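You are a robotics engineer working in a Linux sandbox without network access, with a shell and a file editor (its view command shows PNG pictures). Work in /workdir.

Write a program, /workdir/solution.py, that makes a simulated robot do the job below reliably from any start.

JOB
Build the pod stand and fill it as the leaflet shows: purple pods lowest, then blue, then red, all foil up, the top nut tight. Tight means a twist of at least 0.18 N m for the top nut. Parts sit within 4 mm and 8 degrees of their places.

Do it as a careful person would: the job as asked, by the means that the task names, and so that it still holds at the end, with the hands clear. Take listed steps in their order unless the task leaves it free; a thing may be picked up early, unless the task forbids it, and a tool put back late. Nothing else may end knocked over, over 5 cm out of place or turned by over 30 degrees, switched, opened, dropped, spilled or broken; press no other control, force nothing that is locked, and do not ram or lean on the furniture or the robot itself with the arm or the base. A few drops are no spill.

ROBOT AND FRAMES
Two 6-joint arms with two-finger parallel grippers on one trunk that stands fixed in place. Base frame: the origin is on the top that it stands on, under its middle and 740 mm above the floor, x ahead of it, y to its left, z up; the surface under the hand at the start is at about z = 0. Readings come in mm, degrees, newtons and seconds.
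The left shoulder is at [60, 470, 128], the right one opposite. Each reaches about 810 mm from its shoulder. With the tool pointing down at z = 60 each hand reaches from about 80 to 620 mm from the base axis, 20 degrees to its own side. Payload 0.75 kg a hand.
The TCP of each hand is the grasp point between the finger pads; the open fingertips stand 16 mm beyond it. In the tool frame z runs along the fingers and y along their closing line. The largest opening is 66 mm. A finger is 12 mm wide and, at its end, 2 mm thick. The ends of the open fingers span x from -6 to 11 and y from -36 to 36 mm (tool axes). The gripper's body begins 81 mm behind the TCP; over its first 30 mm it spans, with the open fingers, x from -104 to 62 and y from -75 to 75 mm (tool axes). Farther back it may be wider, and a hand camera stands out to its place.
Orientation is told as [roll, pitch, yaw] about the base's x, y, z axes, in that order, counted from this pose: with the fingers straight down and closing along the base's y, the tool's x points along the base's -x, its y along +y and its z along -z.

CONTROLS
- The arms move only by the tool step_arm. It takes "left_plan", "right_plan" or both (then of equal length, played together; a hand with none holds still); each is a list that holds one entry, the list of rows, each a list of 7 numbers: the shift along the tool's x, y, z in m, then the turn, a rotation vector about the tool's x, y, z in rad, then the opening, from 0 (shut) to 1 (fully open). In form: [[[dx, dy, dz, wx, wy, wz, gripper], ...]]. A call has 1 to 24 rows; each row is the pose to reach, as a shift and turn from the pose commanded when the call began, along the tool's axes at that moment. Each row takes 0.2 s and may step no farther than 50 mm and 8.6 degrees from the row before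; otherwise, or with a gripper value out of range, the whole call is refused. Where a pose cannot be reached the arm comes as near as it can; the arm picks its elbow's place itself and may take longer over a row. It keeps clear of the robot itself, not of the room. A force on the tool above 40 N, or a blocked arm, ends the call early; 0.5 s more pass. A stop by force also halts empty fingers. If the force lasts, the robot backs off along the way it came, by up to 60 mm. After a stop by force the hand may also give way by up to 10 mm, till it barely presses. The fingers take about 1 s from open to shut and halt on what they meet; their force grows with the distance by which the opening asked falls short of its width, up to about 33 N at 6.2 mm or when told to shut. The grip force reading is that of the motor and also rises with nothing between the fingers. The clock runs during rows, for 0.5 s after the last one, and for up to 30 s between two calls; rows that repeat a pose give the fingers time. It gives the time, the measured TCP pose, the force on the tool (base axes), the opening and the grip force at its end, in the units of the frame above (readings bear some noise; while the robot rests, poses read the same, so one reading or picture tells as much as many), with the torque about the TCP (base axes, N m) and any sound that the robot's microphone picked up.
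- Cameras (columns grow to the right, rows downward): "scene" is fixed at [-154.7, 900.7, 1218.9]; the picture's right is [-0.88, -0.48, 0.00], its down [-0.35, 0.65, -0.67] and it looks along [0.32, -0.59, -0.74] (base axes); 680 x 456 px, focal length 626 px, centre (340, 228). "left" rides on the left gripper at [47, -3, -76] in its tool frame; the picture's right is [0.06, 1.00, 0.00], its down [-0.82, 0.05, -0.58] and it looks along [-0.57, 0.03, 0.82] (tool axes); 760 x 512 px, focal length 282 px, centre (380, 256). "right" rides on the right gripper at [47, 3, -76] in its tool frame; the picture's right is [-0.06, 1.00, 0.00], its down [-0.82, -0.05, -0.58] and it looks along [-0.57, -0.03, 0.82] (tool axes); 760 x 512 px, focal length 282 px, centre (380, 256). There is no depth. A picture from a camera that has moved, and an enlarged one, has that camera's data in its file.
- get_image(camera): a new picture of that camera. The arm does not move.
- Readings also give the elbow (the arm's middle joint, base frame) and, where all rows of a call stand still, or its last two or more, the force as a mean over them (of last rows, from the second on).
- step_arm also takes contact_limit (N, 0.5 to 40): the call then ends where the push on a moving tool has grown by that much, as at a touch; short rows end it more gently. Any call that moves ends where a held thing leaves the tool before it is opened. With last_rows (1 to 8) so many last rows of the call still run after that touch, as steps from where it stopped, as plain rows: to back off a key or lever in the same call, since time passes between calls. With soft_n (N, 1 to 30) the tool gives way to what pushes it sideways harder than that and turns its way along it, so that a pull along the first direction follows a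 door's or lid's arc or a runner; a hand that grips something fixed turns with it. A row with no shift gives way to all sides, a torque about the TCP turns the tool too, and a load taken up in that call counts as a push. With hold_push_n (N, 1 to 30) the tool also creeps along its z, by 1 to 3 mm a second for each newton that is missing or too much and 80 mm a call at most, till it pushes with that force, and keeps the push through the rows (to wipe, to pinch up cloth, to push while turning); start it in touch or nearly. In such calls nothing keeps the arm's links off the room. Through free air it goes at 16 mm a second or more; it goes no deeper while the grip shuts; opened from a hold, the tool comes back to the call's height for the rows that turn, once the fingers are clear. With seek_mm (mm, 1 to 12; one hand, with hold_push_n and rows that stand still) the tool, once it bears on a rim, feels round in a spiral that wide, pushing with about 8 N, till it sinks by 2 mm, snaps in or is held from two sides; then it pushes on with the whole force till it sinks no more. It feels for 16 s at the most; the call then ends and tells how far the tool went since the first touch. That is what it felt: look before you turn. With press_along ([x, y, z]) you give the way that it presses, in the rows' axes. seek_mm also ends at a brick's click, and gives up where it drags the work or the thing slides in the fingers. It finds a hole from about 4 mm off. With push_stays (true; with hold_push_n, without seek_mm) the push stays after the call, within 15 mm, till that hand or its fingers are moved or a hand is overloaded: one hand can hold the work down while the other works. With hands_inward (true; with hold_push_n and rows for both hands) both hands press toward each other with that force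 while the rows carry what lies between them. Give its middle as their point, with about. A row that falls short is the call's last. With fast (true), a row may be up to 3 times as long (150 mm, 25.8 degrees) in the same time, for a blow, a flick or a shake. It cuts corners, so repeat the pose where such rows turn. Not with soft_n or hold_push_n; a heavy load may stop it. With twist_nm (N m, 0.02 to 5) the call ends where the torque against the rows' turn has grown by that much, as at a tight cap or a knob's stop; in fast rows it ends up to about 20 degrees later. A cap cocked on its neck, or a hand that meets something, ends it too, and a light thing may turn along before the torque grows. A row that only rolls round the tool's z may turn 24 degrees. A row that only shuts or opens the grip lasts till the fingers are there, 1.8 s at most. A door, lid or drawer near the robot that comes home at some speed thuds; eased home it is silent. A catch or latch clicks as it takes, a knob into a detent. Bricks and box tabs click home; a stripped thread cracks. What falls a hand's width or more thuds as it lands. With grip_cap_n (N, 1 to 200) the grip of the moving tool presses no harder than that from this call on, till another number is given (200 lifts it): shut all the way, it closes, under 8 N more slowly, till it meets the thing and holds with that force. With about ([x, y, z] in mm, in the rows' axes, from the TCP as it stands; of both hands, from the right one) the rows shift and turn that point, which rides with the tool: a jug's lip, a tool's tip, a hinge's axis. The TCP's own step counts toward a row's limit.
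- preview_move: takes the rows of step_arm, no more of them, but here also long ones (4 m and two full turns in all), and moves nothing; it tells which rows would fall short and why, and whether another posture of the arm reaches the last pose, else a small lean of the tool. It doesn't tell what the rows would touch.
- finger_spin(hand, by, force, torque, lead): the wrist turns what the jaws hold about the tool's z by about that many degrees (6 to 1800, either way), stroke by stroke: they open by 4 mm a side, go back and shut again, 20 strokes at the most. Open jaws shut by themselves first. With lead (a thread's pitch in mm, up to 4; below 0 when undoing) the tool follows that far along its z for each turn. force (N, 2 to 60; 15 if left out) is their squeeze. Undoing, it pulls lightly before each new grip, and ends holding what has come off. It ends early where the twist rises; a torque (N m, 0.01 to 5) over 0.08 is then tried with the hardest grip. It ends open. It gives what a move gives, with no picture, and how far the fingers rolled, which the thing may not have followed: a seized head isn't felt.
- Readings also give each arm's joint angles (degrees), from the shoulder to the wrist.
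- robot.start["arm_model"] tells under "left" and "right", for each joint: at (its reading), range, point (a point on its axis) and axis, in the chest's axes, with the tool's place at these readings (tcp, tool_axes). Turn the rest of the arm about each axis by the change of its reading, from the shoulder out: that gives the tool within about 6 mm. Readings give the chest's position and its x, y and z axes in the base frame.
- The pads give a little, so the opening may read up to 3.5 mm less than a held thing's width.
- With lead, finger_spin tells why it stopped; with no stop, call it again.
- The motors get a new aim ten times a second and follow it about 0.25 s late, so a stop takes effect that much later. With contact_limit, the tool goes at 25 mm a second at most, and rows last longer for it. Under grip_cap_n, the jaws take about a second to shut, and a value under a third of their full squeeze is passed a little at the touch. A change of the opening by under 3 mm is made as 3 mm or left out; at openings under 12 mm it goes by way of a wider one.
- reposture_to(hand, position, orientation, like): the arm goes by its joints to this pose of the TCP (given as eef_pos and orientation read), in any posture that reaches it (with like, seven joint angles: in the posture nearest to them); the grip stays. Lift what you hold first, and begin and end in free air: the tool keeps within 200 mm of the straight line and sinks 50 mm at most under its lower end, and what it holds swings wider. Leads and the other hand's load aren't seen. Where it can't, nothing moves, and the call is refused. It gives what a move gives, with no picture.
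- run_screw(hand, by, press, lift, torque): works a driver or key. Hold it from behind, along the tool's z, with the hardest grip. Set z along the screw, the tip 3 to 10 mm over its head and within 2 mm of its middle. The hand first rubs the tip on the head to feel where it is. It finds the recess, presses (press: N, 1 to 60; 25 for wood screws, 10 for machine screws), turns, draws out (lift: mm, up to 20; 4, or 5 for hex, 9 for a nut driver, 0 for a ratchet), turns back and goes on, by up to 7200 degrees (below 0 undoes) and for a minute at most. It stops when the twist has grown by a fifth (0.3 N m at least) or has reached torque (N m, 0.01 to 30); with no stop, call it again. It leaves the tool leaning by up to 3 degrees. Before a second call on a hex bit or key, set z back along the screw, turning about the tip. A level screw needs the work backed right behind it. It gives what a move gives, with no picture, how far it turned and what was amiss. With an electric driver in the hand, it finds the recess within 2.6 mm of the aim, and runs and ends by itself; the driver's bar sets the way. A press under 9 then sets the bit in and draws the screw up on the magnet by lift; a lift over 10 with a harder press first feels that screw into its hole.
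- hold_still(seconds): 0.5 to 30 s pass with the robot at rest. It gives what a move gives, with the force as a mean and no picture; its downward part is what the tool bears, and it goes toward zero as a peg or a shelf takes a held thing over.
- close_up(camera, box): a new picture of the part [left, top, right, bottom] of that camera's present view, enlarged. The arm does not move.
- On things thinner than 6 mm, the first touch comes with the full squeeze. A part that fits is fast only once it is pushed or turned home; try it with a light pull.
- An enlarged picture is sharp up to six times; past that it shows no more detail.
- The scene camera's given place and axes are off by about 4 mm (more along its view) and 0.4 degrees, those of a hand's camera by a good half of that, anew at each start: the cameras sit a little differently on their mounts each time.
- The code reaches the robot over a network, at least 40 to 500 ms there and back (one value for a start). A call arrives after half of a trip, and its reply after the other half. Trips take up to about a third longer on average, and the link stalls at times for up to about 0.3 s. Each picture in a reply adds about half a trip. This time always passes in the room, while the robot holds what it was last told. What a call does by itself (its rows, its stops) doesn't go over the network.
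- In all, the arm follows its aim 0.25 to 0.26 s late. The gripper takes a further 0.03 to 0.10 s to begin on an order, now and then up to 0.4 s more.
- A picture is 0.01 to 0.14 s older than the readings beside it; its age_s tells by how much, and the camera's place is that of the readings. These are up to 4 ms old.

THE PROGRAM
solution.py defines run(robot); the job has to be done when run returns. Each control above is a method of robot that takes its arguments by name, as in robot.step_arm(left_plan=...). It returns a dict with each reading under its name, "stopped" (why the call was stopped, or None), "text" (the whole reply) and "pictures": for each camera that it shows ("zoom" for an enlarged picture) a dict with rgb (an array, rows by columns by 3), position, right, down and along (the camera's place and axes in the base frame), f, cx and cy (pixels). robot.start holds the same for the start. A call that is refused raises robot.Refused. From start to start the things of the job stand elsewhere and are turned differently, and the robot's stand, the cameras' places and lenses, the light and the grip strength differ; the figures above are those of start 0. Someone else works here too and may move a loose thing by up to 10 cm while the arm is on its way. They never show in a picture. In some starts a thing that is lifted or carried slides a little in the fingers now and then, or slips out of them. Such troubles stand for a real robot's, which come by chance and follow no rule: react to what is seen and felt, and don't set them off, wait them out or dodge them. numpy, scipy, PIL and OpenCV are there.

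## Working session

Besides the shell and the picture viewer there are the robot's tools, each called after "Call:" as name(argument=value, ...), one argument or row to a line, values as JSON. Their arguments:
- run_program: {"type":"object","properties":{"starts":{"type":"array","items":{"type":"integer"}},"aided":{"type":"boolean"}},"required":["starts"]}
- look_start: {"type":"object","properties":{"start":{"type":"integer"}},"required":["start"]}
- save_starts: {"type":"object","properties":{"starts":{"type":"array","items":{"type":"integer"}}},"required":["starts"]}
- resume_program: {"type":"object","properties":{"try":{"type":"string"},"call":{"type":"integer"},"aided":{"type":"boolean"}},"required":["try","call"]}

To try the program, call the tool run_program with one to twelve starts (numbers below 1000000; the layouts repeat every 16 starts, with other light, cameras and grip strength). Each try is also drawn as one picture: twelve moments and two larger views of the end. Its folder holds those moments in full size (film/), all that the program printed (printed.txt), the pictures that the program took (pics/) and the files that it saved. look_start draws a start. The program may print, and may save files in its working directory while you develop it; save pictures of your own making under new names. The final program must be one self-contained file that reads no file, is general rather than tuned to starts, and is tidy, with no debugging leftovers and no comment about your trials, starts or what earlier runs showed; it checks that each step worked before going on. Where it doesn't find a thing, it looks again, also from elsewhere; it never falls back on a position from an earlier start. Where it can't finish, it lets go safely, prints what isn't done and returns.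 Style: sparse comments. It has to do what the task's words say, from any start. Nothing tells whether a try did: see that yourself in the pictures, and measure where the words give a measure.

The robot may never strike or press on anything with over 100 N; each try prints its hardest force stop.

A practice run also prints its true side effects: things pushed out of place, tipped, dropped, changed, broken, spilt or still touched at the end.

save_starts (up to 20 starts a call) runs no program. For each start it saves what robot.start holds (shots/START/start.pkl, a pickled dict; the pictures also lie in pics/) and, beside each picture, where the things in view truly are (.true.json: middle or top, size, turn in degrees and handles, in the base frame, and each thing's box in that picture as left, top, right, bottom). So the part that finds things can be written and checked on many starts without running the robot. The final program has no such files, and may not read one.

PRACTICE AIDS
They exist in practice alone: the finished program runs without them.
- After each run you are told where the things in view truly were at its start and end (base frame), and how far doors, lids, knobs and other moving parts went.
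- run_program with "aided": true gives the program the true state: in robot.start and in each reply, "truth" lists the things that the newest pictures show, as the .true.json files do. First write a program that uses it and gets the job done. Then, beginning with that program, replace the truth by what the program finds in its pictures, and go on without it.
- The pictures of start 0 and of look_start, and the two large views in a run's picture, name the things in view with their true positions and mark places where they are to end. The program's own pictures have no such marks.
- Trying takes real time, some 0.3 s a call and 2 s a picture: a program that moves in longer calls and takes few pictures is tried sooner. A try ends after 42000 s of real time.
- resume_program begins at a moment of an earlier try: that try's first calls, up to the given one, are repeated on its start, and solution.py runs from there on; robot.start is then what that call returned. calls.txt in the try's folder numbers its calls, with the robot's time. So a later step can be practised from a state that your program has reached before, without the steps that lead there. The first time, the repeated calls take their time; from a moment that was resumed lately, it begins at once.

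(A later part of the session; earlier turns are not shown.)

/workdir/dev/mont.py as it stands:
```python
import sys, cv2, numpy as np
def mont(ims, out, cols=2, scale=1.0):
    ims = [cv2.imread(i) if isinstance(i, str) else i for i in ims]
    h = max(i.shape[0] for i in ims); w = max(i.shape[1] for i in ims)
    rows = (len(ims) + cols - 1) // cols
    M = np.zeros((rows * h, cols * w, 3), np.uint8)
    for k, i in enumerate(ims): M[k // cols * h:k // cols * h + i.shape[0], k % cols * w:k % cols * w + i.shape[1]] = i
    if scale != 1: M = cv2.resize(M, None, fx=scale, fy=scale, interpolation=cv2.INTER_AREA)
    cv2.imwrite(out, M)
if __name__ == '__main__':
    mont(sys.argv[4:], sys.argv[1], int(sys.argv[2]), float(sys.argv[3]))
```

```bash
cd /workdir && cat src/70_handle.py src/80_job.py
```

```text
# ---------------------------------------------------------------- handling

class Handler(Watcher):
    def take(self, option):
        """Picks a thing up, unless a close look calls for a new plan; tells whether it did."""
        thing, arm, grip = option.thing, option.arm, option.grip
        kind, before = thing.kind, thing.T
        self.tried.append(option)
        view = self.scan_from(arm, arm.joints(drawn_back(grip.hand(before, option.heading, option.tilt))))
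        if thing not in self.loose or thing.kind is not kind or self.adopt(view, thing):
            return False
        if not self.sight(view, thing):
            self.forget(thing)
            return False
        if 10 * DEG < lean_of(before) < 150 * DEG and kind.radius < 30:
            swing = wrap(lie_of(thing.T) - lie_of(before))
        else:
            swing = wrap(yaw_of(thing.T) - yaw_of(before), QUARTER) * (kind.square and lean_of(before) < QUARTER)
        H = grip.hand(thing.T, option.heading + swing, option.tilt)
        changed = apart(before, thing.T) > 12 or abs(lean_of(thing.T) - lean_of(before)) > 12 * DEG or abs(swing) > 12 * DEG
        if changed or np.isinf(self.rater(arm, thing, grip.taking, LIFT)(H)):
            self.tried.remove(option)
            return False
        arm.opening = grip.taking
        arm.glide(raised(H, 15))
        arm.settle(raised(H, 15), 1.5, 2)
        arm.glide(H, 6.0)
        arm.settle(H, 0.9, 4)
        arm.set_fingers(0, grip.force)
        if not grip.holds(arm.width):
            raise Trouble(f"the fingers missed the {kind.name}")
        self.loose.remove(thing)
        arm.held, arm.grip, arm.grasp, arm.attempts = thing, grip, inverse(arm.tool()) @ thing.T, 0
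        arm.grasp[1, 3] -= carry(arm.grasp, grip.height * UP)[1]
        arm.glide(raised(H, LIFT), 14.0)
        return True

    def hover(self, arm, seats):
        """Brings the held thing over the seat that suits it best."""
        self.park(self.other(arm))
        seat = self.seating(arm, seats)
        self.go(arm, arm.joints(raised(seat.T, seat.hover) @ inverse(arm.grasp)), 28.0)
        return seat

    def release(self, arm):
        thing, H = arm.held, arm.tool()
        thing.T = arm.load()
        if lean_of(thing.T) < 15 * DEG and thing.T[2, 3] < 12:
            thing.T = level(thing.T)
        self.loose.append(thing)
        arm.held = None
        arm.set_fingers(arm.grip.leaving)
        self.withdraw(arm, H)
        return thing

    def withdraw(self, arm, H):
        arm.glide(raised(H, 18), 12.0)
        arm.glide(drawn_back(H), 16.0)
        arm.set_fingers(OPEN)

    def put_down(self, arm, seats=()):
        """Sets the held thing down on a free place on the table."""
        kind = arm.held.kind
        if not seats:
            R = np.eye(3) if -arm.grasp[2, 2] > np.cos(60 * DEG) else arm.load()[:3, :3]
            seats = [Seat(kind.resting(R, spot)) for spot in self.free_spots(arm, arm.held)]
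        if not seats:
            raise Trouble("there is no free place on the table")
        seat = self.hover(arm, seats)
        seen = self.sight_held(self.scan(arm))
        others = np.vstack([thing.drums() for thing in self.loose + self.built])
        if arm.width < 5 or gap_to_drums(moved_balls(seat.T, thing_balls(kind)), others) < 5:
            raise Trouble(f"the {kind.name} cannot be set down here")
        back = inverse(arm.grasp)
        arm.glide(raised(seat.T, 7) @ back, 8.0)
        if seen:
            arm.glide(raised(seat.T, -2) @ back, 2.5, touching=True)
        self.release(arm)

    def shift(self, thing):
        """Sets a thing upright or at a better place; if it cannot be reached, a neighbour of it."""
        near = sorted((t for t in self.loose if apart(t.T, thing.T) < 130), key=lambda t: apart(t.T, thing.T))
        option = next(filter(None, (self.cheapest(self.shifting_options(t)) for t in near)), None)
        if option is None:
            raise Trouble(f"the {thing.kind.name} cannot be reached")
        if self.take(option):
            self.put_down(option.arm, option.seats)

    def free(self, arm):
        """Lifts a hand clear after a step has gone wrong, and notes whether it has lost what it held."""
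        if arm.held:
            arm.set_fingers(0, arm.grip.force)
            if arm.width < 5:
                arm.held.T = arm.load()
                self.forget(arm.held)
                arm.held = None
        elif arm.opening < 5:
            arm.set_fingers(max(arm.width + 10, 20))
        clearance = self.room(arm, load=arm.held and (arm.held.kind, arm.grasp), floor=28)
        for _ in range(5):
            H = arm.tool()
            path = arm.line(raised(H, 16)) or arm.line(H @ pose((0, 0, -16)))
            if clearance(arm.q) > 12 or path is None:
                break
            arm.follow(path, 8.0, touching=True)

    def show_socket(self, arm):
        """Lets the other hand see how the square socket under the top post is turned."""
        viewer, s = self.other(arm), arm.sign
        tilt = min(np.arccos(-arm.grasp[2, 2]) + 15 * DEG, 52 * DEG)
        rooms = self.room(arm, load=(TOP_POST, arm.grasp), alone=True), self.room(viewer, OPEN, alone=True)
        for x in (205, 165, 450, 490):
            goals = (arm.joints(hand_pose((x, 90 * s, 300), (x / 12 - 89) * s * DEG, tilt)),
                     viewer.joints(hand_pose((x, -75 * s, 160), 88 * s * DEG, 45 * DEG)))
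            if all(q is not None and clearance(q) > 15 for q, clearance in zip(goals, rooms)):
                break
        else:
            raise Trouble("there is no room to look at the top post's socket")
        self.go(arm, goals[0], 28.0)
        viewer.opening = OPEN
        self.go(viewer, goals[1])
        self.sight_held(arm.look())
        T = arm.load()
        view = viewer.look(T[:3, 3], 5)
        fingers = [(finger_shape(arm.width), arm.tool())]
        body = view.fit_well(TOP_POST, T, spread(3, 1.5 * DEG), 5, fingers)
        fit = view.fit_any_yaw(SOCKET, body.T, spread(1, np.array([1, 1, 12]) * DEG, T[:3, :3]), 1.5, fingers)
        if fit.good < 0.75:
            raise Trouble("the top post's socket was not seen")
        arm.grasp = arm.grasp @ standing(0, 0, 0, yaw_of(inverse(T) @ fit.T))

    def line_up(self, arm):
        """Brings the held thing over its seat and measures both; returns the seat as this arm finds it."""
        kind = arm.held.kind
        for _ in range(3):
            seat = self.hover(arm, self.seats_for(kind))
            view = arm.look()
            if not self.sight_held(view):
                raise Trouble(f"the {kind.name} is not in the hand as it should be")
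            change = self.sight_stand(view)
            if change is None:
                raise Trouble("the stand is not where it was")
            seat.T = change @ seat.T
            off = difference(arm.load(), raised(seat.T, seat.hover))
            if np.linalg.norm(off[:3]) < 9 and np.linalg.norm(off[3:]) < 8 * DEG:
                return seat
        raise Trouble(f"the {kind.name} does not stay as it is held")

    def rub(self, arm, T, radius, twist, sink):
        """Circles and twists the held thing a little about the pose T while it is pressed down by sink mm."""
        stations = []
        for k in range(1, 19):
            a, size = k * 36 * DEG, min(k, 18 - k, 3) / 3
            shift = np.r_[size * radius * np.cos(a), size * radius * np.sin(a), -sink * min(0.3 + k / 16, 1)]
            stations.append(arm.joints(nudged(T, shift, UP * size * twist * np.sin(1.5 * a)) @ inverse(arm.grasp)))
        arm.lead(stations, touching=True)

    def lower(self, arm, seat):
        """Feels the held thing into its seat."""
        kind, back, entry = arm.held.kind, inverse(arm.grasp), raised(seat.T, seat.depth)
        entered = max(seat.depth - 4.5, 3)

        def height():
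            return arm.load()[2, 3] - seat.T[2, 3]

        arm.glide(raised(entry, 5) @ back, 8.0)
        arm.settle(raised(entry, 3.5) @ back, 0.8, 4)
        if kind in PODS:
            arm.glide(raised(entry, -8) @ back, 3.0, touching=True)
        for radius, twist in ((1.5, 2), (2.5, 3), (4, 5)):
            if height() > entered:
                self.rub(arm, entry, radius, twist * DEG, 7)
        if height() > entered + 0.5:
            raise Trouble(f"the {kind.name} does not enter its seat")
        arm.glide(raised(seat.T, -1 if kind in PODS else -3) @ back, 5.0, touching=True)
        for radius, sink in ((1, 5), (1.5, 9)):
            if height() > (2.5 if kind in PODS else 1.8):
                self.rub(arm, seat.T, radius, 1.5 * DEG, sink)
        if height() > 3:
            raise Trouble(f"the {kind.name} does not go home")

    def insert(self, arm):
        """Puts the held thing in its place and looks whether it sits there and has left the pods in theirs."""
        arm.attempts += 1
        if arm.held.kind is TOP_POST:
            self.show_socket(arm)
        self.lower(arm, self.line_up(arm))
        thing = self.release(arm)
        view = arm.look()
        if self.sight_stand(view) is None or not self.adopt(view, thing):
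            raise Trouble(f"the {thing.kind.name} does not sit right")
        if any(self.judge(view, pod, pod.T)[0] is False for pod in self.exposed() if pod.kind in PODS and pod is not thing):
            raise Trouble("a pod may have left its cup")


# ---------------------------------------------------------------- the job

PITCH = 1.25
SNUG, TIGHT = 0.15, (0.33, 0.26, 0.2)  # twists in N m that end a stroke
WIND_UP = 16 * DEG  # how far tightening twists the stack of square pegs


class Builder(Handler):
    tight = False

    def sight_nut(self, arm):
        """Measures the nut on its stud; returns its height above the lid."""
        nut, lid = self.parts(NUT)[0], self.parts(LID)[0]
        view = arm.look()
        if self.sight_stand(view) is None:
            raise Trouble("the stand is not where it was")
        fit = view.fit_well(NUT, nut.T, spread((1, 1, 2), (DEG, DEG, 1e-4)), 3, tries=4)
        if fit.good < NUT.fair or apart(fit.T, lid.T) > 4:
            raise Trouble("the nut is not seen on its stud")
        nut.T[2, 3] = fit.T[2, 3]
        return nut.T[2, 3] - lid.T[2, 3] - LID.height

    def stroke(self, way, first, angle, step, torque, unwind):
        """Grips the nut at the first heading and turns it clockwise; tells whether the twist stopped it."""
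        arm, nut = way.arm, way.thing

        def heading():
            return first + wrap(np.arctan2(-arm.tool()[0, 1], arm.tool()[1, 1]) - first)

        def arc(end, step, sink=0.0):
            headings = np.linspace(heading(), end, min(2 + int(abs(end - heading()) / step), 24))[1:]
            return [arm.joints(way.grip.hand(raised(nut.T, -sink), h, way.tilt)) for h in headings]

        arm.lead(arc(first, 6 * DEG))
        arm.settle(way.grip.hand(nut.T, first, way.tilt), 0.9, 3)
        arm.set_fingers(0)
        if not way.grip.holds(arm.width):
            raise Trouble("the fingers missed the nut")
        try:
            arm.lead(arc(first - angle, step, 2.0), touching=True, twist_nm=torque)
            stopped = False
        except Interrupted as stop:
            if "torque" not in str(stop):
                raise
            stopped = True
        if unwind:
            arm.lead(arc(heading() + unwind, step, 1.0), touching=True)
        arm.set_fingers(way.grip.taking)
        return stopped

    def tighten(self):
        """Runs the nut down stroke by stroke and tightens it."""
        way = self.cheapest(self.strokes(self.parts(NUT)[0]))
        if way is None:
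            raise Trouble("the nut cannot be reached")
        self.tried.append(way)
        arm, nut, middle = way.arm, way.thing, way.heading - way.span / 2
        self.park(self.other(arm))
        arm.opening = OPEN
        self.go(arm, arm.joints(drawn_back(way.grip.hand(nut.T, middle, way.tilt))))
        self.sight_nut(arm)
        arm.opening = way.grip.taking
        for height in (15, 0):
            arm.glide(raised(way.grip.hand(nut.T, middle, way.tilt), height), 10.0)
        for _ in range(int(1.5 * THREAD / PITCH * 2 * np.pi / way.span)):
            stopped = self.stroke(way, way.heading, way.span, 5 * DEG, SNUG, 0)
            if self.sight_nut(arm) < 1.5 and stopped:
                break
        else:
            raise Trouble("the nut does not run down")
        angle = min(way.span, 60 * DEG)
        if not any(self.stroke(way, middle + angle / 2, angle, 2.5 * DEG, torque, WIND_UP) for torque in TIGHT):
            raise Trouble("the nut does not come tight")
        self.withdraw(arm, arm.tool())
        if self.sight_nut(arm) > 1.5:
            raise Trouble("the nut is not down on the lid")
        self.tight = True

    def hemmed_in(self):
        """A thing that can be taken now but not beside the finished stand, if there is one."""
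        for thing in [thing for thing in self.loose if apart(thing.T, self.built[0].T) < 200]:
            self.built.append(Thing(BASE, raised(self.built[0].T, 190)))
            reachable = any(option.cost < 14 for option in self.shifting_options(thing))
            self.built.pop()
            if not reachable and self.cheapest(self.shifting_options(thing)):
                return thing

    def fetch(self, kind):
        """Picks up a thing of this kind, or does what has to be done before that."""
        strays = self.strays()
        obstacle = next((thing for thing in strays if thing.kind is not kind), None) or (kind is TIER and self.hemmed_in())
        if obstacle:
            return self.shift(obstacle)
        things, seats = strays or [thing for thing in self.loose if thing.kind is kind], self.seats_for(kind)
        option = self.cheapest(option for thing in things for option in self.direct_options(thing, seats))
        if option is None:
            return self.shift(things[0])
        if kind is LID:  # it will hide the stand from the hand that holds it
            for arm, q in self.viewpoints(self.top(), [option.arm])[:1]:
                if self.sight_stand(self.scan_from(arm, q)) is None:
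                    raise Trouble("the stand is not where it was")
        self.take(option)

    def begin(self):
        if not self.loose:
            self.survey()
        if self.missing(BASE):
            self.search(BASE)
        self.built = [thing for thing in self.loose if thing.kind is BASE][-1:]
        self.loose = [thing for thing in self.loose if thing.kind is not BASE]

    def advance(self):
        """Does the next thing that there is to do."""
        arm = next((arm for arm in self.arms if arm.held), None)
        left = self.steps_left()
        if not self.built:
            self.begin()
        elif not left:
            self.tighten()
        elif arm and arm.held.kind is left[0] and arm.attempts < 3:
            self.insert(arm)
        elif arm:
            self.put_down(arm)
        elif self.missing(left[0]):
            self.search(left[0])
        else:
            self.fetch(left[0])

    def recover(self):
        for arm in self.arms:
            self.free(arm)
        if self.built:
            self.inspect()

    def build(self):
        trouble, most, moves, failures = None, 0, 0, 0
        while not self.tight:
            if len(self.built) > most:
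                most, moves, failures, self.tried = len(self.built), 0, 0, []
            if moves > 30 or failures > 8:
                raise trouble or Trouble("the work does not get on")
            moves += 1
            try:
                if trouble:
                    self.recover()
                trouble = None
                self.advance()
            except Trouble as new:
                trouble, failures = new, failures + 1
                print(f"Trying again: {trouble}.")

    def leave(self):
        """Sets down whatever is still held and takes both hands away."""
        for arm in self.arms:
            for _ in range(3):
                try:
                    self.free(arm)
                    if arm.held:
                        self.put_down(arm)
                    self.park(arm)
                    break
                except Trouble as trouble:
                    print(f"The {arm.side} hand is not clear yet: {trouble}.")


def run(robot):
    builder = Builder(robot)
    try:
        builder.build()
        print("The stand is built and filled, and its nut is tight.")
    except Trouble as trouble:
        left = [f"place a {kind.name}" for kind in builder.steps_left()] + ["tighten the nut"]
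        print(f"Stopped: {trouble}. Not done: {', '.join(left)}.")
    builder.leave()
```

```bash
cd /workdir && cat dev/hook.py dev/build.sh dev/r.py dev/l.sh dev/s.sh dev/ins.py dev/crop.py dev/ov.py dev/sub.py; ls; ls dev
```

```text
# ======== dev hooks
import os, pickle, time, traceback, inspect as _insp
np.set_printoptions(suppress=True, precision=1, linewidth=220)
LOGF = open('log.txt', 'w'); BENCH = []; DRAW = [True]
def log(*a): print(*a, file=LOGF, flush=True)
def mmdeg(d): return np.r_[d[:3], np.degrees(d[3:])]
def callers(n=2, m=5):
    import sys
    f = sys._getframe(n); out = []
    while f and len(out) < m:
        if f.f_code.co_name not in ('g', '<lambda>', '<genexpr>', '<listcomp>'): out.append(f.f_code.co_name)
        f = f.f_back
    return out
def draw_fit(v, f, others, col):
    if 'im' not in v.cache: v.cache['im'] = np.ascontiguousarray(v.rgb[..., ::-1])
    r = f.kind.shape.outline(carry(inverse(f.T), v.T[:3, 3])); P = carry(f.T, r[:, :3]); P = P[v.shows(P, others)]
    for p in v.project(P)[0] - .5: cv2.circle(v.cache['im'], (int(p[0] * 16), int(p[1] * 16)), 10, col, -1, cv2.LINE_AA, 4)
    cv2.imwrite(f'ov_{v.n:04d}.jpg', v.cache['im'])
def wrapfit(_fit): return lambda self, kind, guess, prior, within, others=(), *a, **kw: fit(_fit, self, kind, guess, prior, within, others, *a, **kw)
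def fit(_fit, self, kind, guess, prior, within, others=(), *a, **kw):
    f = _fit(self, kind, guess, prior, within, others, *a, **kw); st = callers()
    if 'find' not in st:
        log(f'    fit#{self.n} {st[0]} {getattr(kind, "name", "stand")} good {f.good:.2f} seen {f.seen:.2f} size {f.size:.0f} d', mmdeg(difference(f.T, guess)))
        if DRAW[0]: draw_fit(self, f, others, (0, 255, 255) if hasattr(kind, 'name') else (255, 255, 0))
    return f
View.fit_well = wrapfit(View.fit_well); View.fit_any_yaw = wrapfit(View.fit_any_yaw)
_look = Arm.look
def look(self, *a, **k):
    v = _look(self, *a, **k); v.n = self.robot.n; b = BENCH[0]
    pickle.dump(dict(png=cv2.imencode('.png', v.rgb)[1], n=v.n, side=self.side, q=v.q, f=v.f, centre=v.centre, T=v.T, white=v.white, width=self.width, tool=self.tool(), errors=self.errors, truth=self.robot.truth,
        held=self.held and self.held.kind.name, grasp=self.grasp, caller=callers(), loose=[(t.kind.name, t.T, t.size) for t in b.loose], built=[(t.kind.name, t.T, t.size) for t in b.built]), open('views.pkl', 'ab'))
    return v
Arm.look = look
class Spy:
    def __init__(s, r): s.r = r; s.n = 0; s.start = r.start; s.Refused = r.Refused; s.truth = None; s.t = 0
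    def __getattr__(s, name):
        def call(**k):
            try: r = getattr(s.r, name)(**k)
            except s.Refused as e: s.n += 1; log(f'    !#{s.n} {name} REFUSED {e}'); raise
            s.n += 1; s.truth = r.get('truth'); s.t = r.get('time_s', s.t)
            extra = [l for l in r['text'].split('\n') if l and not l.startswith(('time_s', 'left_', 'right_', 'chest', 'left joints', 'right joints', 'truth'))]
            if name not in ('get_image', 'close_up') and (extra or r['stopped']): log(f'    !#{s.n} {name}', r['stopped'], extra, callers(2, 6))
            return r
        return call
def traced(cls, name, show=None, before=None):
    f = getattr(cls, name)
    def g(self, *a, **k):
        if before: log(f' >#{self.robot.n} {name}', before(self, *a, **k))
        try: r = f(self, *a, **k)
        except Exception as e: log(f'  #{self.robot.n} {name} raised {type(e).__name__}: {e}'); raise
        if show: log(f'  #{self.robot.n} {name}', show(self, r, *a, **k))
        return r
    setattr(cls, name, g)
def armstate(a): return f'w {a.width} gf {a.reading("grasp_force")} F {a.reading("force")} M {np.round(a.reading("moment") * 100)}'
def tname(t): return f'{t.kind.name} {t.T[:3, 3]} lean {lean_of(t.T) / DEG:.0f}'
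traced(Arm, 'settle', lambda s, r, T, *a, **k: mmdeg(difference(s.tool(), T)))
traced(Arm, 'set_fingers', lambda s, r, *a, **k: armstate(s))
_glide = Arm.glide
def glide(self, T, *a, **k):
    try: _glide(self, T, *a, **k)
    finally:
        if k.get('touching'): log(f'  #{self.robot.n} touch', mmdeg(difference(self.tool(), T)), armstate(self))
Arm.glide = glide
traced(Builder, 'rub', lambda s, r, arm, T, rad, *a: f'r {rad} {mmdeg(difference(arm.tool() @ arm.grasp, T))} ' + armstate(arm))
traced(Builder, 'take', lambda s, r, o: f'{r} w {o.arm.width} q {o.arm.q / DEG}', lambda s, o: f'{tname(o.thing)} {o.arm.side} tilt {o.tilt / DEG:.0f} heading {wrap(o.heading) / DEG:.0f} cost {o.cost:.1f}')
traced(Builder, 'stroke', lambda s, r, way, first, angle, step, torque, unwind: f'{angle / DEG:.0f} tq {torque} stopped {r}')
traced(Builder, 'sight_nut', lambda s, r, *a: f'{r:.2f}')
traced(Builder, 'strokes', None, lambda s, *a: '')
traced(Builder, 'search', None, lambda s, k: k.name)
traced(Builder, 'inspect', lambda s, r: f'built {len(s.built)}', lambda s: '')
traced(Builder, 'shift', None, lambda s, t: tname(t))
traced(Builder, 'put_down', None, lambda s, arm, *a: arm.held.kind.name)
traced(Builder, 'forget', None, lambda s, t: tname(t) + str(callers(3, 3)))
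traced(Builder, 'find_stand', lambda s, r, v: r is not None)
traced(Builder, 'survey', lambda s, r: f'{len(s.loose)} things; missing {[k.name for k in KINDS if s.missing(k)]} surplus {[k.name for k in KINDS if sum(t.kind is k for t in s.loose) > k.count]}\n' + '\n'.join(f'  {a.side} {np.r_[a.errors[:6] / DEG, a.errors[6:9]]}' for a in s.arms))
_ff = View.find_fallen
def ff(self, kind, *a):
    f = _ff(self, kind, *a); log(f'    fallen#{self.n} {kind.name}', f and (f.T[:3, 3], round(lean_of(f.T) / DEG), round(f.good, 2), round(f.seen, 2)))
    if f: draw_fit(self, f, (), (0, 0, 255))
    return f
View.find_fallen = ff
def snapshot(b):
    th = lambda t: t and (t.kind.name, t.T.copy(), t.size)
    return dict(arms=[dict(errors=a.errors, extra=a.friction.extra.copy(), mount=a.mount, white=a.white, aim=a.aim, opening=a.opening, held=th(a.held), grasp=a.grasp, q=a.q, grip=a.grip, attempts=a.attempts, reply={k: v for k, v in a.reply.items() if k != 'pictures'}) for a in b.arms],
                loose=[th(t) for t in b.loose], built=[th(t) for t in b.built], last={k.name: v for k, v in b.last_seen.items()})
def plain(s):
    for d in s['arms']: d['grip'] = d['grip'] and dict(d['grip'].__dict__)
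    return s
def restore(b, s):
    K = {k.name: k for k in KINDS}; th = lambda t: t and Thing(K[t[0]], t[1], t[2])
    for a, d in zip(b.arms, s['arms']):
        a.note(d['reply']); a.errors, a.friction.extra, a.mount, a.white, a.aim, a.opening, a.held, a.grasp, a.q = d['errors'], d['extra'], d['mount'], d['white'], d['aim'], d['opening'], th(d['held']), d['grasp'], d['q']
        if d.get('grip'): a.grip = Grip(0, 0, 0, 0, 0); a.grip.__dict__.update(d['grip']); a.attempts = d['attempts']
    b.loose, b.built = [th(t) for t in s['loose']], [th(t) for t in s['built']]; b.last_seen = {K[k]: v for k, v in s.get('last', {}).items()}
_adv = Builder.advance
def advance(self):
    held = next((a for a in self.arms if a.held), None)
    log(f'== #{self.robot.n} t {self.robot.t} cpu {time.process_time():.0f} built {len(self.built)} loose {len(self.loose)}', held.held.kind.name + ' held' if held else '')
    pickle.dump((self.robot.n, 'advance', plain(snapshot(self))), open('states.pkl', 'ab'))
    try: return _adv(self)
    except Trouble as e: log(f'TROUBLE #{self.robot.n} {e}'); raise
Builder.advance = advance
RESUME = None
_run = run
def main(b): return _build(b)
_build = Builder.build
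Builder.build = lambda b: main(b)
_init = Builder.__init__
def init(b, spy):
    _init(b, spy); BENCH.append(b)
    if RESUME:
        with open(f'/workdir/runs/{RESUME[0]}/states.pkl', 'rb') as f:
            while True:
                n, name, s = pickle.load(f)
                if n == RESUME[1]: break
        restore(b, s); spy.n = n
Builder.__init__ = init
def run(robot):
    spy = Spy(robot)
    if RESUME: spy.start = pickle.load(open(f'/workdir/runs/{RESUME[0]}/start.pkl', 'rb'))
    pickle.dump(dict(spy.start), open('start.pkl', 'wb'))
    try: _run(spy)
    except Exception as e: log(traceback.format_exc()); print('CRASHED', len(BENCH[0].built), type(e).__name__, e)
    log(f'END #{spy.n} t {spy.t} cpu {time.process_time():.0f}')
#!/bin/bash
# build.sh [dev files...] -> solution.py
cd /workdir; cat src/*.py "$@" > solution.py; python -m py_compile solution.py && wc -l solution.py

RESUME = ('026_start0', 587)
def truth_yaws(b, arm, nut):
    out = {}
    arm.look(); tr = list(b.robot.truth); arm.look(nut.T[:3, 3] + (0, 0, 24), 14)
    for t in tr + b.robot.truth:
        if 'coffee' not in t['name']: out[t['name'].split()[-1] + str(round(t['centre'][2]))] = t['yaw']
    get = lambda *ks: next((out[k] for k in ks if k in out), np.nan)
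    post = get('post183', 'post182', 'post184'); nutyaw = get('nut220', 'nut221', 'nut219')
    return f"post {wrap(post, 90):.0f} tier3 {wrap(get('tier139'), 90):.0f} tier1 {wrap(get('tier23'), 90):.0f} past seat {-62 - wrap(nutyaw - post, 360):.0f}"
_play = Arm.play
def play(self, aims, **k):
    try: _play(self, aims, **k)
    finally:
        if 'stroke' in callers(2, 4) and self.width < 30 or 'set_fingers' in callers(2, 1): log('   ', callers(2, 2), len(aims), k, truth_yaws(BENCH[0], self, BENCH[0].built[-1]), 'Mz', self.reading('moment')[2])
Arm.play = play
def main(b):
    way = b.cheapest(b.strokes(b.parts(NUT)[0])); arm, nut, middle = way.arm, way.thing, way.heading - way.span / 2
    for rep in range(4):
        for _ in range(4):
            if b.stroke(way, way.heading, way.span, 5 * DEG, SNUG, 0): break
        b.sight_nut(arm)
        b.stroke(way, middle + 30 * DEG, 60 * DEG, 2.5 * DEG, (0.33, 0.33, 0.26, 0.2)[rep], WIND_UP)
        log('loosen'); b.stroke(way, way.heading - way.span, -(70 + 9 * rep) * DEG, 5 * DEG, 3, 0)
    b.withdraw(arm, arm.tool())
#!/bin/bash
# l.sh [run dir or n-th from last] : compact log
d=$1; [ -z "$d" ] && d=$(ls -d /workdir/runs/*/ | tail -1) || d=/workdir/runs/$1/
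grep -v '^  File\|^    [a-z~]*[ .(~^]\|settle' $d/log.txt | sed 's/  */ /g; s/\[ /[/g' | cut -c1-${W:-150}
#!/bin/bash
# s.sh N : summary of the last N runs
for d in $(ls -d /workdir/runs/*/ | tail -${1:-1}); do echo "--- $(basename $d)"; grep -h 'TROUBLE\|survey\|^END\|search\|>#.* shift\|forget\|Error\|REFUSED\|!#\|take False' $d/log.txt | grep -v 'torque grew' | sed 's/  */ /g; s/\[ /[/g' | cut -c1-${W:-170} | head -${H:-25}; done
import sys,re,glob,collections
runs=sorted(glob.glob('/workdir/runs/*/log.txt'))[-int(sys.argv[1]):]
st=collections.defaultdict(list)
for f in runs:
    blocks=re.split(r'\n(?===)',open(f).read())
    for b in blocks:
        m=re.match(r'== #(\d+) .* loose \d+ (.*) held',b)
        if not m: continue
        seq=''.join({'1.5':'a','2.5':'b','4':'c','1':'h'}[x] if x else 't' for x in re.findall(r'rub r ([\d.]+)|touch',b))+('!' if 'TROUBLE' in b else '')
        st[m.group(2).split()[-1] if 'top' not in m.group(2) else 'top'].append(seq)
for k,v in st.items(): print(k,dict(collections.Counter(v)))
# crop.py run x y z n n n ... : enlarged crops about a point, overlay and raw
exec(open('/workdir/dev/all.py').read())
import os
run=sys.argv[1]; P=np.array(sys.argv[2:5],float); V=load_all(f'/workdir/runs/{run}/views.pkl'); out=[]
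H=int(os.environ.get('HALF',80))
for a in sys.argv[5:]:
    d=min(V,key=lambda d:abs(d['n']-int(a))); v=view_of(d); uv=v.project(P)[0]; f=f'/workdir/runs/{run}/ov_{d["n"]:04d}.jpg'
    raw=np.ascontiguousarray(v.rgb[...,::-1]); col=[]
    for im in (cv2.imread(f) if os.path.exists(f) else raw,raw):
        c=cv2.resize(cv2.getRectSubPix(im,(2*H,2*H),tuple(map(float,uv))),(320,320),interpolation=cv2.INTER_CUBIC); c=bright(c,max(np.percentile(raw,95),120)).copy(); cv2.putText(c,str(d['n']),(5,20),0,.7,(0,0,255),2); col.append(c)
    out.append(np.vstack(col))
if os.path.exists('/tmp/a.png'): os.remove('/tmp/a.png')
cv2.imwrite('/tmp/a.png',np.hstack(out))
# ov.py run n n n ... : montage of overlays (or raw pictures)
exec(open('/workdir/dev/all.py').read())
import os
run=sys.argv[1]; V=None; ims=[]
for a in sys.argv[2:]:
    raw=a.endswith('r'); n=int(a.rstrip('r')); f=f'/workdir/runs/{run}/ov_{n:04d}.jpg'
    if os.path.exists(f) and not raw: im=cv2.imread(f)
    else:
        V=V or load_all(f'/workdir/runs/{run}/views.pkl'); im=cv2.imdecode(min(V,key=lambda d:abs(d['n']-n))['png'],1)[...,::-1]
    im=bright(im,max(np.percentile(im,97),120)).copy(); cv2.putText(im,str(n),(5,20),0,.7,(0,0,255),2); ims.append(im)
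while len(ims)%2 and len(ims)>1: ims.append(ims[0]*0)
if os.path.exists('/tmp/a.png'): os.remove('/tmp/a.png')
cv2.imwrite('/tmp/a.png',np.vstack([np.hstack(ims[i:i+2]) for i in range(0,len(ims),2)]))
def sub(f,*pairs):
    s=open(f).read()
    for a,b in pairs:
        assert s.count(a)>=1,(f,a); s=s.replace(a,b)
    open(f,'w').write(s)
def between(f,a,b,new):
    s=open(f).read(); i=s.index(a); j=s.index(b,i) if b else len(s); open(f,'w').write(s[:i]+new+s[j:])
__pycache__
bak
dev
pics
runs
shots
solution.py
src
start0
a6.py
a6b.py
a7.py
a7b.py
all.py
build.sh
c1.py
cal1.py
cal2.py
cal3.py
col.py
cov.py
cov2.py
crop.py
d1.py
e1.py
e2.py
e3.py
e4.py
e5.py
e6.py
e7.py
e8.py
fr.py
fr2.py
hook.py
ins.py
kin0.py
l.sh
lib0.py
m1.py
m2.py
m3.py
m4.py
meas.py
mont.py
ov.py
p1.py
r.py
s.sh
shape0.py
sub.py
sv.py
tq.py
tq2.py
tv.py
x1.py
x2.py
x2b.py
x2c.py
```

```bash
cd /workdir; ls -d runs/* tries/* 2>/dev/null | tail -20
```

```text
runs/020_start0
runs/021_start0
runs/022_start0
runs/023_start0
runs/024_start0
runs/025_start0
runs/026_start0
runs/027_start0
runs/028_start0
runs/029_start0
runs/030_start1
runs/030_start2
runs/030_start3
runs/030_start4
runs/031_start10
runs/031_start5
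runs/031_start6
runs/031_start7
runs/031_start8
runs/031_start9
```

```bash
cd /workdir && cat dev/all.py; grep -h 'judge .* pod' runs/03[01]_*/log.txt | sed 's/  */ /g; s/\[ /[/g' | awk '{print $6, $8, $10}' | python3 -c "
import sys,numpy as np
a=np.array([l.split() for l in sys.stdin],float)
print(len(a))
m=a[:,1]>0.45
print(np.histogram(a[m,0],bins=[0,.4,.5,.6,.65,.7,.75,.8,.85,.9,.95,1.01]))
"; grep -H 'judge .* pod' runs/03[01]_*/log.txt | sed 's/  */ /g; s/\[ /[/g' | awk '$7<0.86 && $9>0.45' | cut -c1-170
```

```text
import sys,pickle,time,glob,json; sys.path.insert(0,'/workdir/dev')
from mont import mont
for f in sorted(glob.glob('/workdir/src/*.py')): exec(compile(open(f).read(),f,'exec'))
np.set_printoptions(suppress=True,precision=2,linewidth=200)
def draw(v,fits,text=True):
    im=np.ascontiguousarray(v.rgb[...,::-1])
    for f in fits:
        r=f.kind.shape.outline(carry(inverse(f.T),v.T[:3,3])); P=carry(f.T,r[:,:3]); P=P[v.shows(P)]
        uv=v.project(P)[0]
        for p in uv-.5: cv2.circle(im,(int(p[0]*16),int(p[1]*16)),8,(0,255,255),-1,cv2.LINE_AA,4)
        if text and len(uv): cv2.putText(im,f'{f.kind.name[:6]} {getattr(f,"good",0):.2f}',tuple(int(a) for a in uv.min(0)),0,.5,(255,255,255),1,cv2.LINE_AA)
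    return im
class FakeRobot:
    def __init__(s,start): s.start=start
def bench0(n=0,cls=None): return (cls or Bench)(FakeRobot(pickle.load(open(f'/workdir/shots/{n}/start.pkl','rb'))))
KN={k.name:k for k in KINDS}
def load_all(path):
    out=[]
    with open(path,'rb') as f:
        while True:
            try: out.append(pickle.load(f))
            except EOFError: return out
def view_of(d,rgb=None):
    rgb=cv2.imdecode(d['png'],1) if rgb is None else rgb
    v=View(dict(f=d['f'],cx=d['centre'][0],cy=d['centre'][1],rgb=rgb,position=d['T'][:3,3],right=d['T'][:3,0],down=d['T'][:3,1],along=d['T'][:3,2]),d['white']); v.fingers=[(finger_shape(d['width']),d['tool'])]; v.d=d
    v.built=[Thing(KN[k],T,s) for k,T,s in d['built']]; v.loose=[Thing(KN[k],T,s) for k,T,s in d['loose']]; return v
def mmdeg(d): return np.r_[d[:3], np.degrees(d[3:])]
def bright(im,top=150): return (255*np.clip(im/top,0,1)**.8).astype(np.uint8)
435
(array([  0,   0,   1,   0,   0,   1,   1,   5,  25,  70, 217]), array([0.  , 0.4 , 0.5 , 0.6 , 0.65, 0.7 , 0.75, 0.8 , 0.85, 0.9 , 0.95,
       1.01]))
runs/030_start2/log.txt: fit#193 judge purple pod good 0.83 seen 0.71 size 241 d [-0. 0.8 0.3 -0.7 0.7 0. ]
runs/030_start2/log.txt: fit#232 judge purple pod good 0.85 seen 0.53 size 110 d [1.2 0.1 0.3 0.7 -0.6 0. ]
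runs/030_start2/log.txt: fit#345 judge blue pod good 0.85 seen 0.71 size 231 d [-0.1 -0.4 0. -1. -0.3 0. ]
runs/030_start3/log.txt: fit#176 judge purple pod good 0.71 seen 0.68 size 147 d [0.2 0.5 0.8 -0.8 1.8 -0. ]
runs/030_start3/log.txt: fit#176 judge purple pod good 0.82 seen 0.71 size 159 d [0. 0.1 0.6 -0.8 1.2 0. ]
runs/031_start10/log.txt: fit#443 judge red pod good 0.83 seen 0.72 size 279 d [0. 1.1 0.7 1.3 -0. 0. ]
runs/031_start6/log.txt: fit#289 judge blue pod good 0.85 seen 0.72 size 232 d [-0.1 -0.2 -0.2 -1. 0.2 -0. ]
runs/031_start7/log.txt: fit#376 judge red pod good 0.50 seen 0.72 size 171 d [0.6 1.7 2.5 -5.7 -5.8 -0. ]
runs/031_start7/log.txt: fit#381 judge red pod good 0.77 seen 0.72 size 214 d [1. -0.2 2.6 5.2 -3.8 -0. ]
runs/031_start9/log.txt: fit#133 judge purple pod good 0.83 seen 0.67 size 149 d [0.5 0.1 0.4 -2.1 -0.1 -0. ]
runs/031_start9/log.txt: fit#133 judge purple pod good 0.82 seen 0.70 size 224 d [0.2 1. -1. -0.8 -1. -0. ]
runs/031_start9/log.txt: fit#409 judge red pod good 0.85 seen 0.68 size 220 d [0.2 0.1 -0.1 -0.2 -0.4 -0. ]
```

```bash
cd /workdir && W=170 dev/l.sh 031_start7 | awk '/== #35[0-9]/{p=1} p{print; n++} n>75{exit}'
```

```text
== #350 t 619.9 cpu 93 built 14 loose 8 
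 >#350 take red pod [514.8 -476.8 0. ] lean 0 right tilt 19 heading -0 cost 0.6
 fit#352 sight red pod good 0.99 seen 1.00 size 305 d [-0.2 -0. 0.3 -0.2 0.9 0. ]
 #357 set_fingers w 37.2 gf 7.3 F [-6.1 0. 0.3] M [7. -6. -9.]
 #358 take True w 37.2 q [0.9 11.6 104.9 -4.2 44.9 1. ]
== #358 t 639.2 cpu 97 built 14 loose 7 red pod held
 fit#361 sight_held red pod good 0.95 seen 0.99 size 452 d [-1. -1.2 1.6 -2.2 1.5 -0. ]
 fit#361 sight_stand stand good 0.65 seen 0.43 size 662 d [-0.1 0.3 0.9 0. 0.2 0.7]
 #367 touch [1.5 -1. 0.5 0.2 -0.2 -0.2] w 35.0 gf 7.9 F [1.3 2.7 5.7] M [-4. 1. 4.]
 #368 touch [1.6 -0.7 3.5 0.3 -0.3 -0.3] w 35.0 gf 7.6 F [2.9 1.8 5.6] M [-9. -5. 2.]
 #369 set_fingers w 47.1 gf 0.0 F [0.8 -0.8 1.9] M [-4. 4. 7.]
 #372 set_fingers w 66.0 gf 0.1 F [-1. -2.5 -3.5] M [6. -1. 8.]
 fit#373 sight_stand stand good 0.70 seen 0.87 size 1039 d [0.3 -0.3 1.1 0.1 -0.1 0.4]
 fit#373 judge red pod good 0.99 seen 1.00 size 251 d [0.9 0.4 7.5 13.9 -12.4 0. ]
TROUBLE #373 the red pod does not sit right
 >#373 inspect 
 fit#376 sight_stand stand good 0.69 seen 0.94 size 1317 d [0.4 1.9 0.9 -0.1 0.2 -0.1]
 fit#376 judge tier good 0.65 seen 0.88 size 1073 d [0.1 0. 0. -0.1 0. 0. ]
 fit#376 judge red pod good 0.50 seen 0.72 size 171 d [0.6 1.7 2.5 -5.7 -5.8 -0. ]
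 #376 inspect built 14
== #376 t 668.7 cpu 99 built 14 loose 8 
 >#376 take red pod [346.5 -26.8 138.9] lean 0 right tilt 26 heading 60 cost 0.4
 >#379 forget tier [180.5 221.3 0. ] lean 0['take_in', 'scan', 'scan_from']
 fit#379 judge red pod good 0.98 seen 1.00 size 256 d [0.7 -1.1 9.4 14.8 -13.7 0. ]
 fit#379 sight red pod good 1.00 seen 1.00 size 256 d [0.9 1.7 5.9 15.5 -15.4 -0.1]
 #379 take False w 66.0 q [58. 12.7 75.5 -2.6 66.2 -2.9]
== #379 t 677.9 cpu 101 built 14 loose 7 
 >#379 shift red pod [347.4 -25.1 144.8] lean 22
 >#379 take red pod [347.4 -25.1 144.8] lean 22 right tilt 21 heading 46 cost 0.2
 fit#381 judge red pod good 0.77 seen 0.72 size 214 d [1. -0.2 2.6 5.2 -3.8 -0. ]
 #381 take False w 66.0 q [61.3 15.8 69.1 -9.8 75.2 16.1]
== #381 t 682.0 cpu 103 built 15 loose 6 
 >#381 take red pod [230. 72.2 0. ] lean 0 left tilt 19 heading -102 cost 0.7
 fit#385 sight red pod good 0.97 seen 1.00 size 311 d [0. 0.1 0.2 0.6 -0.1 0. ]
 #392 set_fingers w 37.2 gf 5.5 F [2.1 -4.4 -0.7] M [0. -8. -1.]
 #393 take True w 37.2 q [-62.4 10.6 106.1 -13.8 48.9 47.5]
== #393 t 706.6 cpu 106 built 15 loose 5 red pod held
 fit#397 sight_held red pod good 0.89 seen 1.00 size 476 d [-1. 1.3 1.4 1.9 1.2 -0. ]
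 fit#397 sight_stand stand good 0.59 seen 0.67 size 1601 d [-0.5 0.3 0.7 -0.2 -0.2 0.3]
 #403 touch [-0.5 0.4 1.1 -0.1 -0.1 0.1] w 37.2 gf 6.0 F [5.3 -8.8 1.4] M [4. 11. 5.]
 #404 touch [-0.3 0.3 0.7 -0.1 -0.1 0. ] w 37.2 gf 6.0 F [-0.9 0.1 3.1] M [2. 8. 3.]
 #405 set_fingers w 47.2 gf 0.0 F [1.5 -1.6 2.7] M [1. 0. 4.]
 #408 set_fingers w 66.0 gf 0.2 F [-0.9 1.4 -3.8] M [-2. -6. 4.]
 fit#409 sight_stand stand good 0.69 seen 0.64 size 1296 d [-0.3 0.1 1. 0.3 0. -0.7]
 fit#409 judge red pod good 0.98 seen 0.69 size 231 d [0. -0.7 -0.8 -0.1 0.7 -0. ]
 fit#409 judge red pod good 0.94 seen 0.72 size 235 d [0.4 0.1 -0.2 1.1 -0.2 0. ]
== #409 t 728.2 cpu 107 built 16 loose 5 
 >#409 take red pod [279. -266.9 0. ] lean 0 right tilt 19 heading 90 cost 1.0
 fit#412 sight red pod good 0.96 seen 1.00 size 307 d [-0. -0.3 1.5 -0.9 0. 0. ]
 #418 set_fingers w 37.2 gf 7.2 F [3.1 0.8 2.2] M [-2. 5. 8.]
 #419 take True w 37.2 q [33.7 -9.9 131.8 16.7 50.3 -69.2]
== #419 t 748.4 cpu 109 built 16 loose 4 red pod held
 fit#423 sight_held red pod good 0.94 seen 0.98 size 456 d [-0.6 -0.6 2. -2.3 1. 0. ]
 fit#423 sight_stand stand good 0.58 seen 0.67 size 1485 d [-0.1 -1.8 1.3 -0.6 0.5 -0.3]
 #429 touch [0.7 0.2 1.1 0.1 -0.1 -0.2] w 37.2 gf 6.9 F [5. 7.8 2.9] M [-6. 7. 7.]
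 #430 touch [0.1 0.3 1.1 0.2 0. -0.2] w 37.2 gf 7.0 F [1. 1.3 3.3] M [-11. 1. -4.]
 #431 set_fingers w 47.2 gf 0.0 F [1.6 2.6 3.3] M [-11. 4. -4.]
 #434 set_fingers w 66.0 gf 0.0 F [-0.1 -1.8 -4.5] M [0. -10. 4.]
 fit#435 sight_stand stand good 0.65 seen 0.87 size 1473 d [0.6 0. 1.1 -0.5 0.4 -1.6]
 fit#435 judge red pod good 0.97 seen 0.70 size 225 d [0.8 -0.2 -0.2 -0.7 -0.8 -0. ]
 fit#435 judge red pod good 0.97 seen 0.72 size 279 d [-0.9 0.2 0.6 0.6 1.1 0. ]
 fit#435 judge red pod good 0.81 seen 0.38 size 102 d [0.4 -0.8 -0.9 -2.2 1.9 -0. ]
== #435 t 770.3 cpu 110 built 17 loose 4 
 >#435 take red pod [358.8 -483.3 0. ] lean 0 right tilt 26 heading -45 cost 1.4
 fit#437 sight red pod good 0.94 seen 1.00 size 312 d [-0.1 0.1 0.9 0.2 0.5 0. ]
 #445 set_fingers w 37.2 gf 7.2 F [-4.6 -1.2 1.2] M [4. -3. 11.]
 #446 take True w 37.2 q [14.6 -12.9 136.7 -35.4 46.6 79.4]
== #446 t 789.3 cpu 111 built 17 loose 3 red pod held
 fit#450 sight_held red pod good 0.94 seen 0.98 size 459 d [-0.8 -0.6 1.5 -0.4 0.5 0. ]
 fit#450 sight_stand stand good 0.59 seen 0.50 size 1446 d [-1. -0.8 0.6 -0. -0.4 -0. ]
 #456 touch [0.4 0. -1.1 -0.1 -0.2 0.1] w 37.2 gf 6.9 F [5.1 8.8 3.4] M [-10. 7. 3.]
 #457 touch [-0.3 -0.2 1.6 0.1 -0.1 -0.1] w 37.2 gf 6.9 F [6. 12.4 2.6] M [-14. -6. 4.]
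 #458 set_fingers w 47.2 gf 0.1 F [6.1 11.7 2.9] M [-10. 1. -1.]
 #461 set_fingers w 66.0 gf 0.0 F [0. 0.9 -3.5] M [7. 6. 1.]
 fit#462 sight_stand stand good 0.63 seen 0.52 size 1240 d [0.1 0.3 0.8 -0.3 -0.3 0.5]
 fit#462 judge red pod good 0.91 seen 0.72 size 234 d [1. 0.4 -0.1 -0.8 0.8 -0. ]
```

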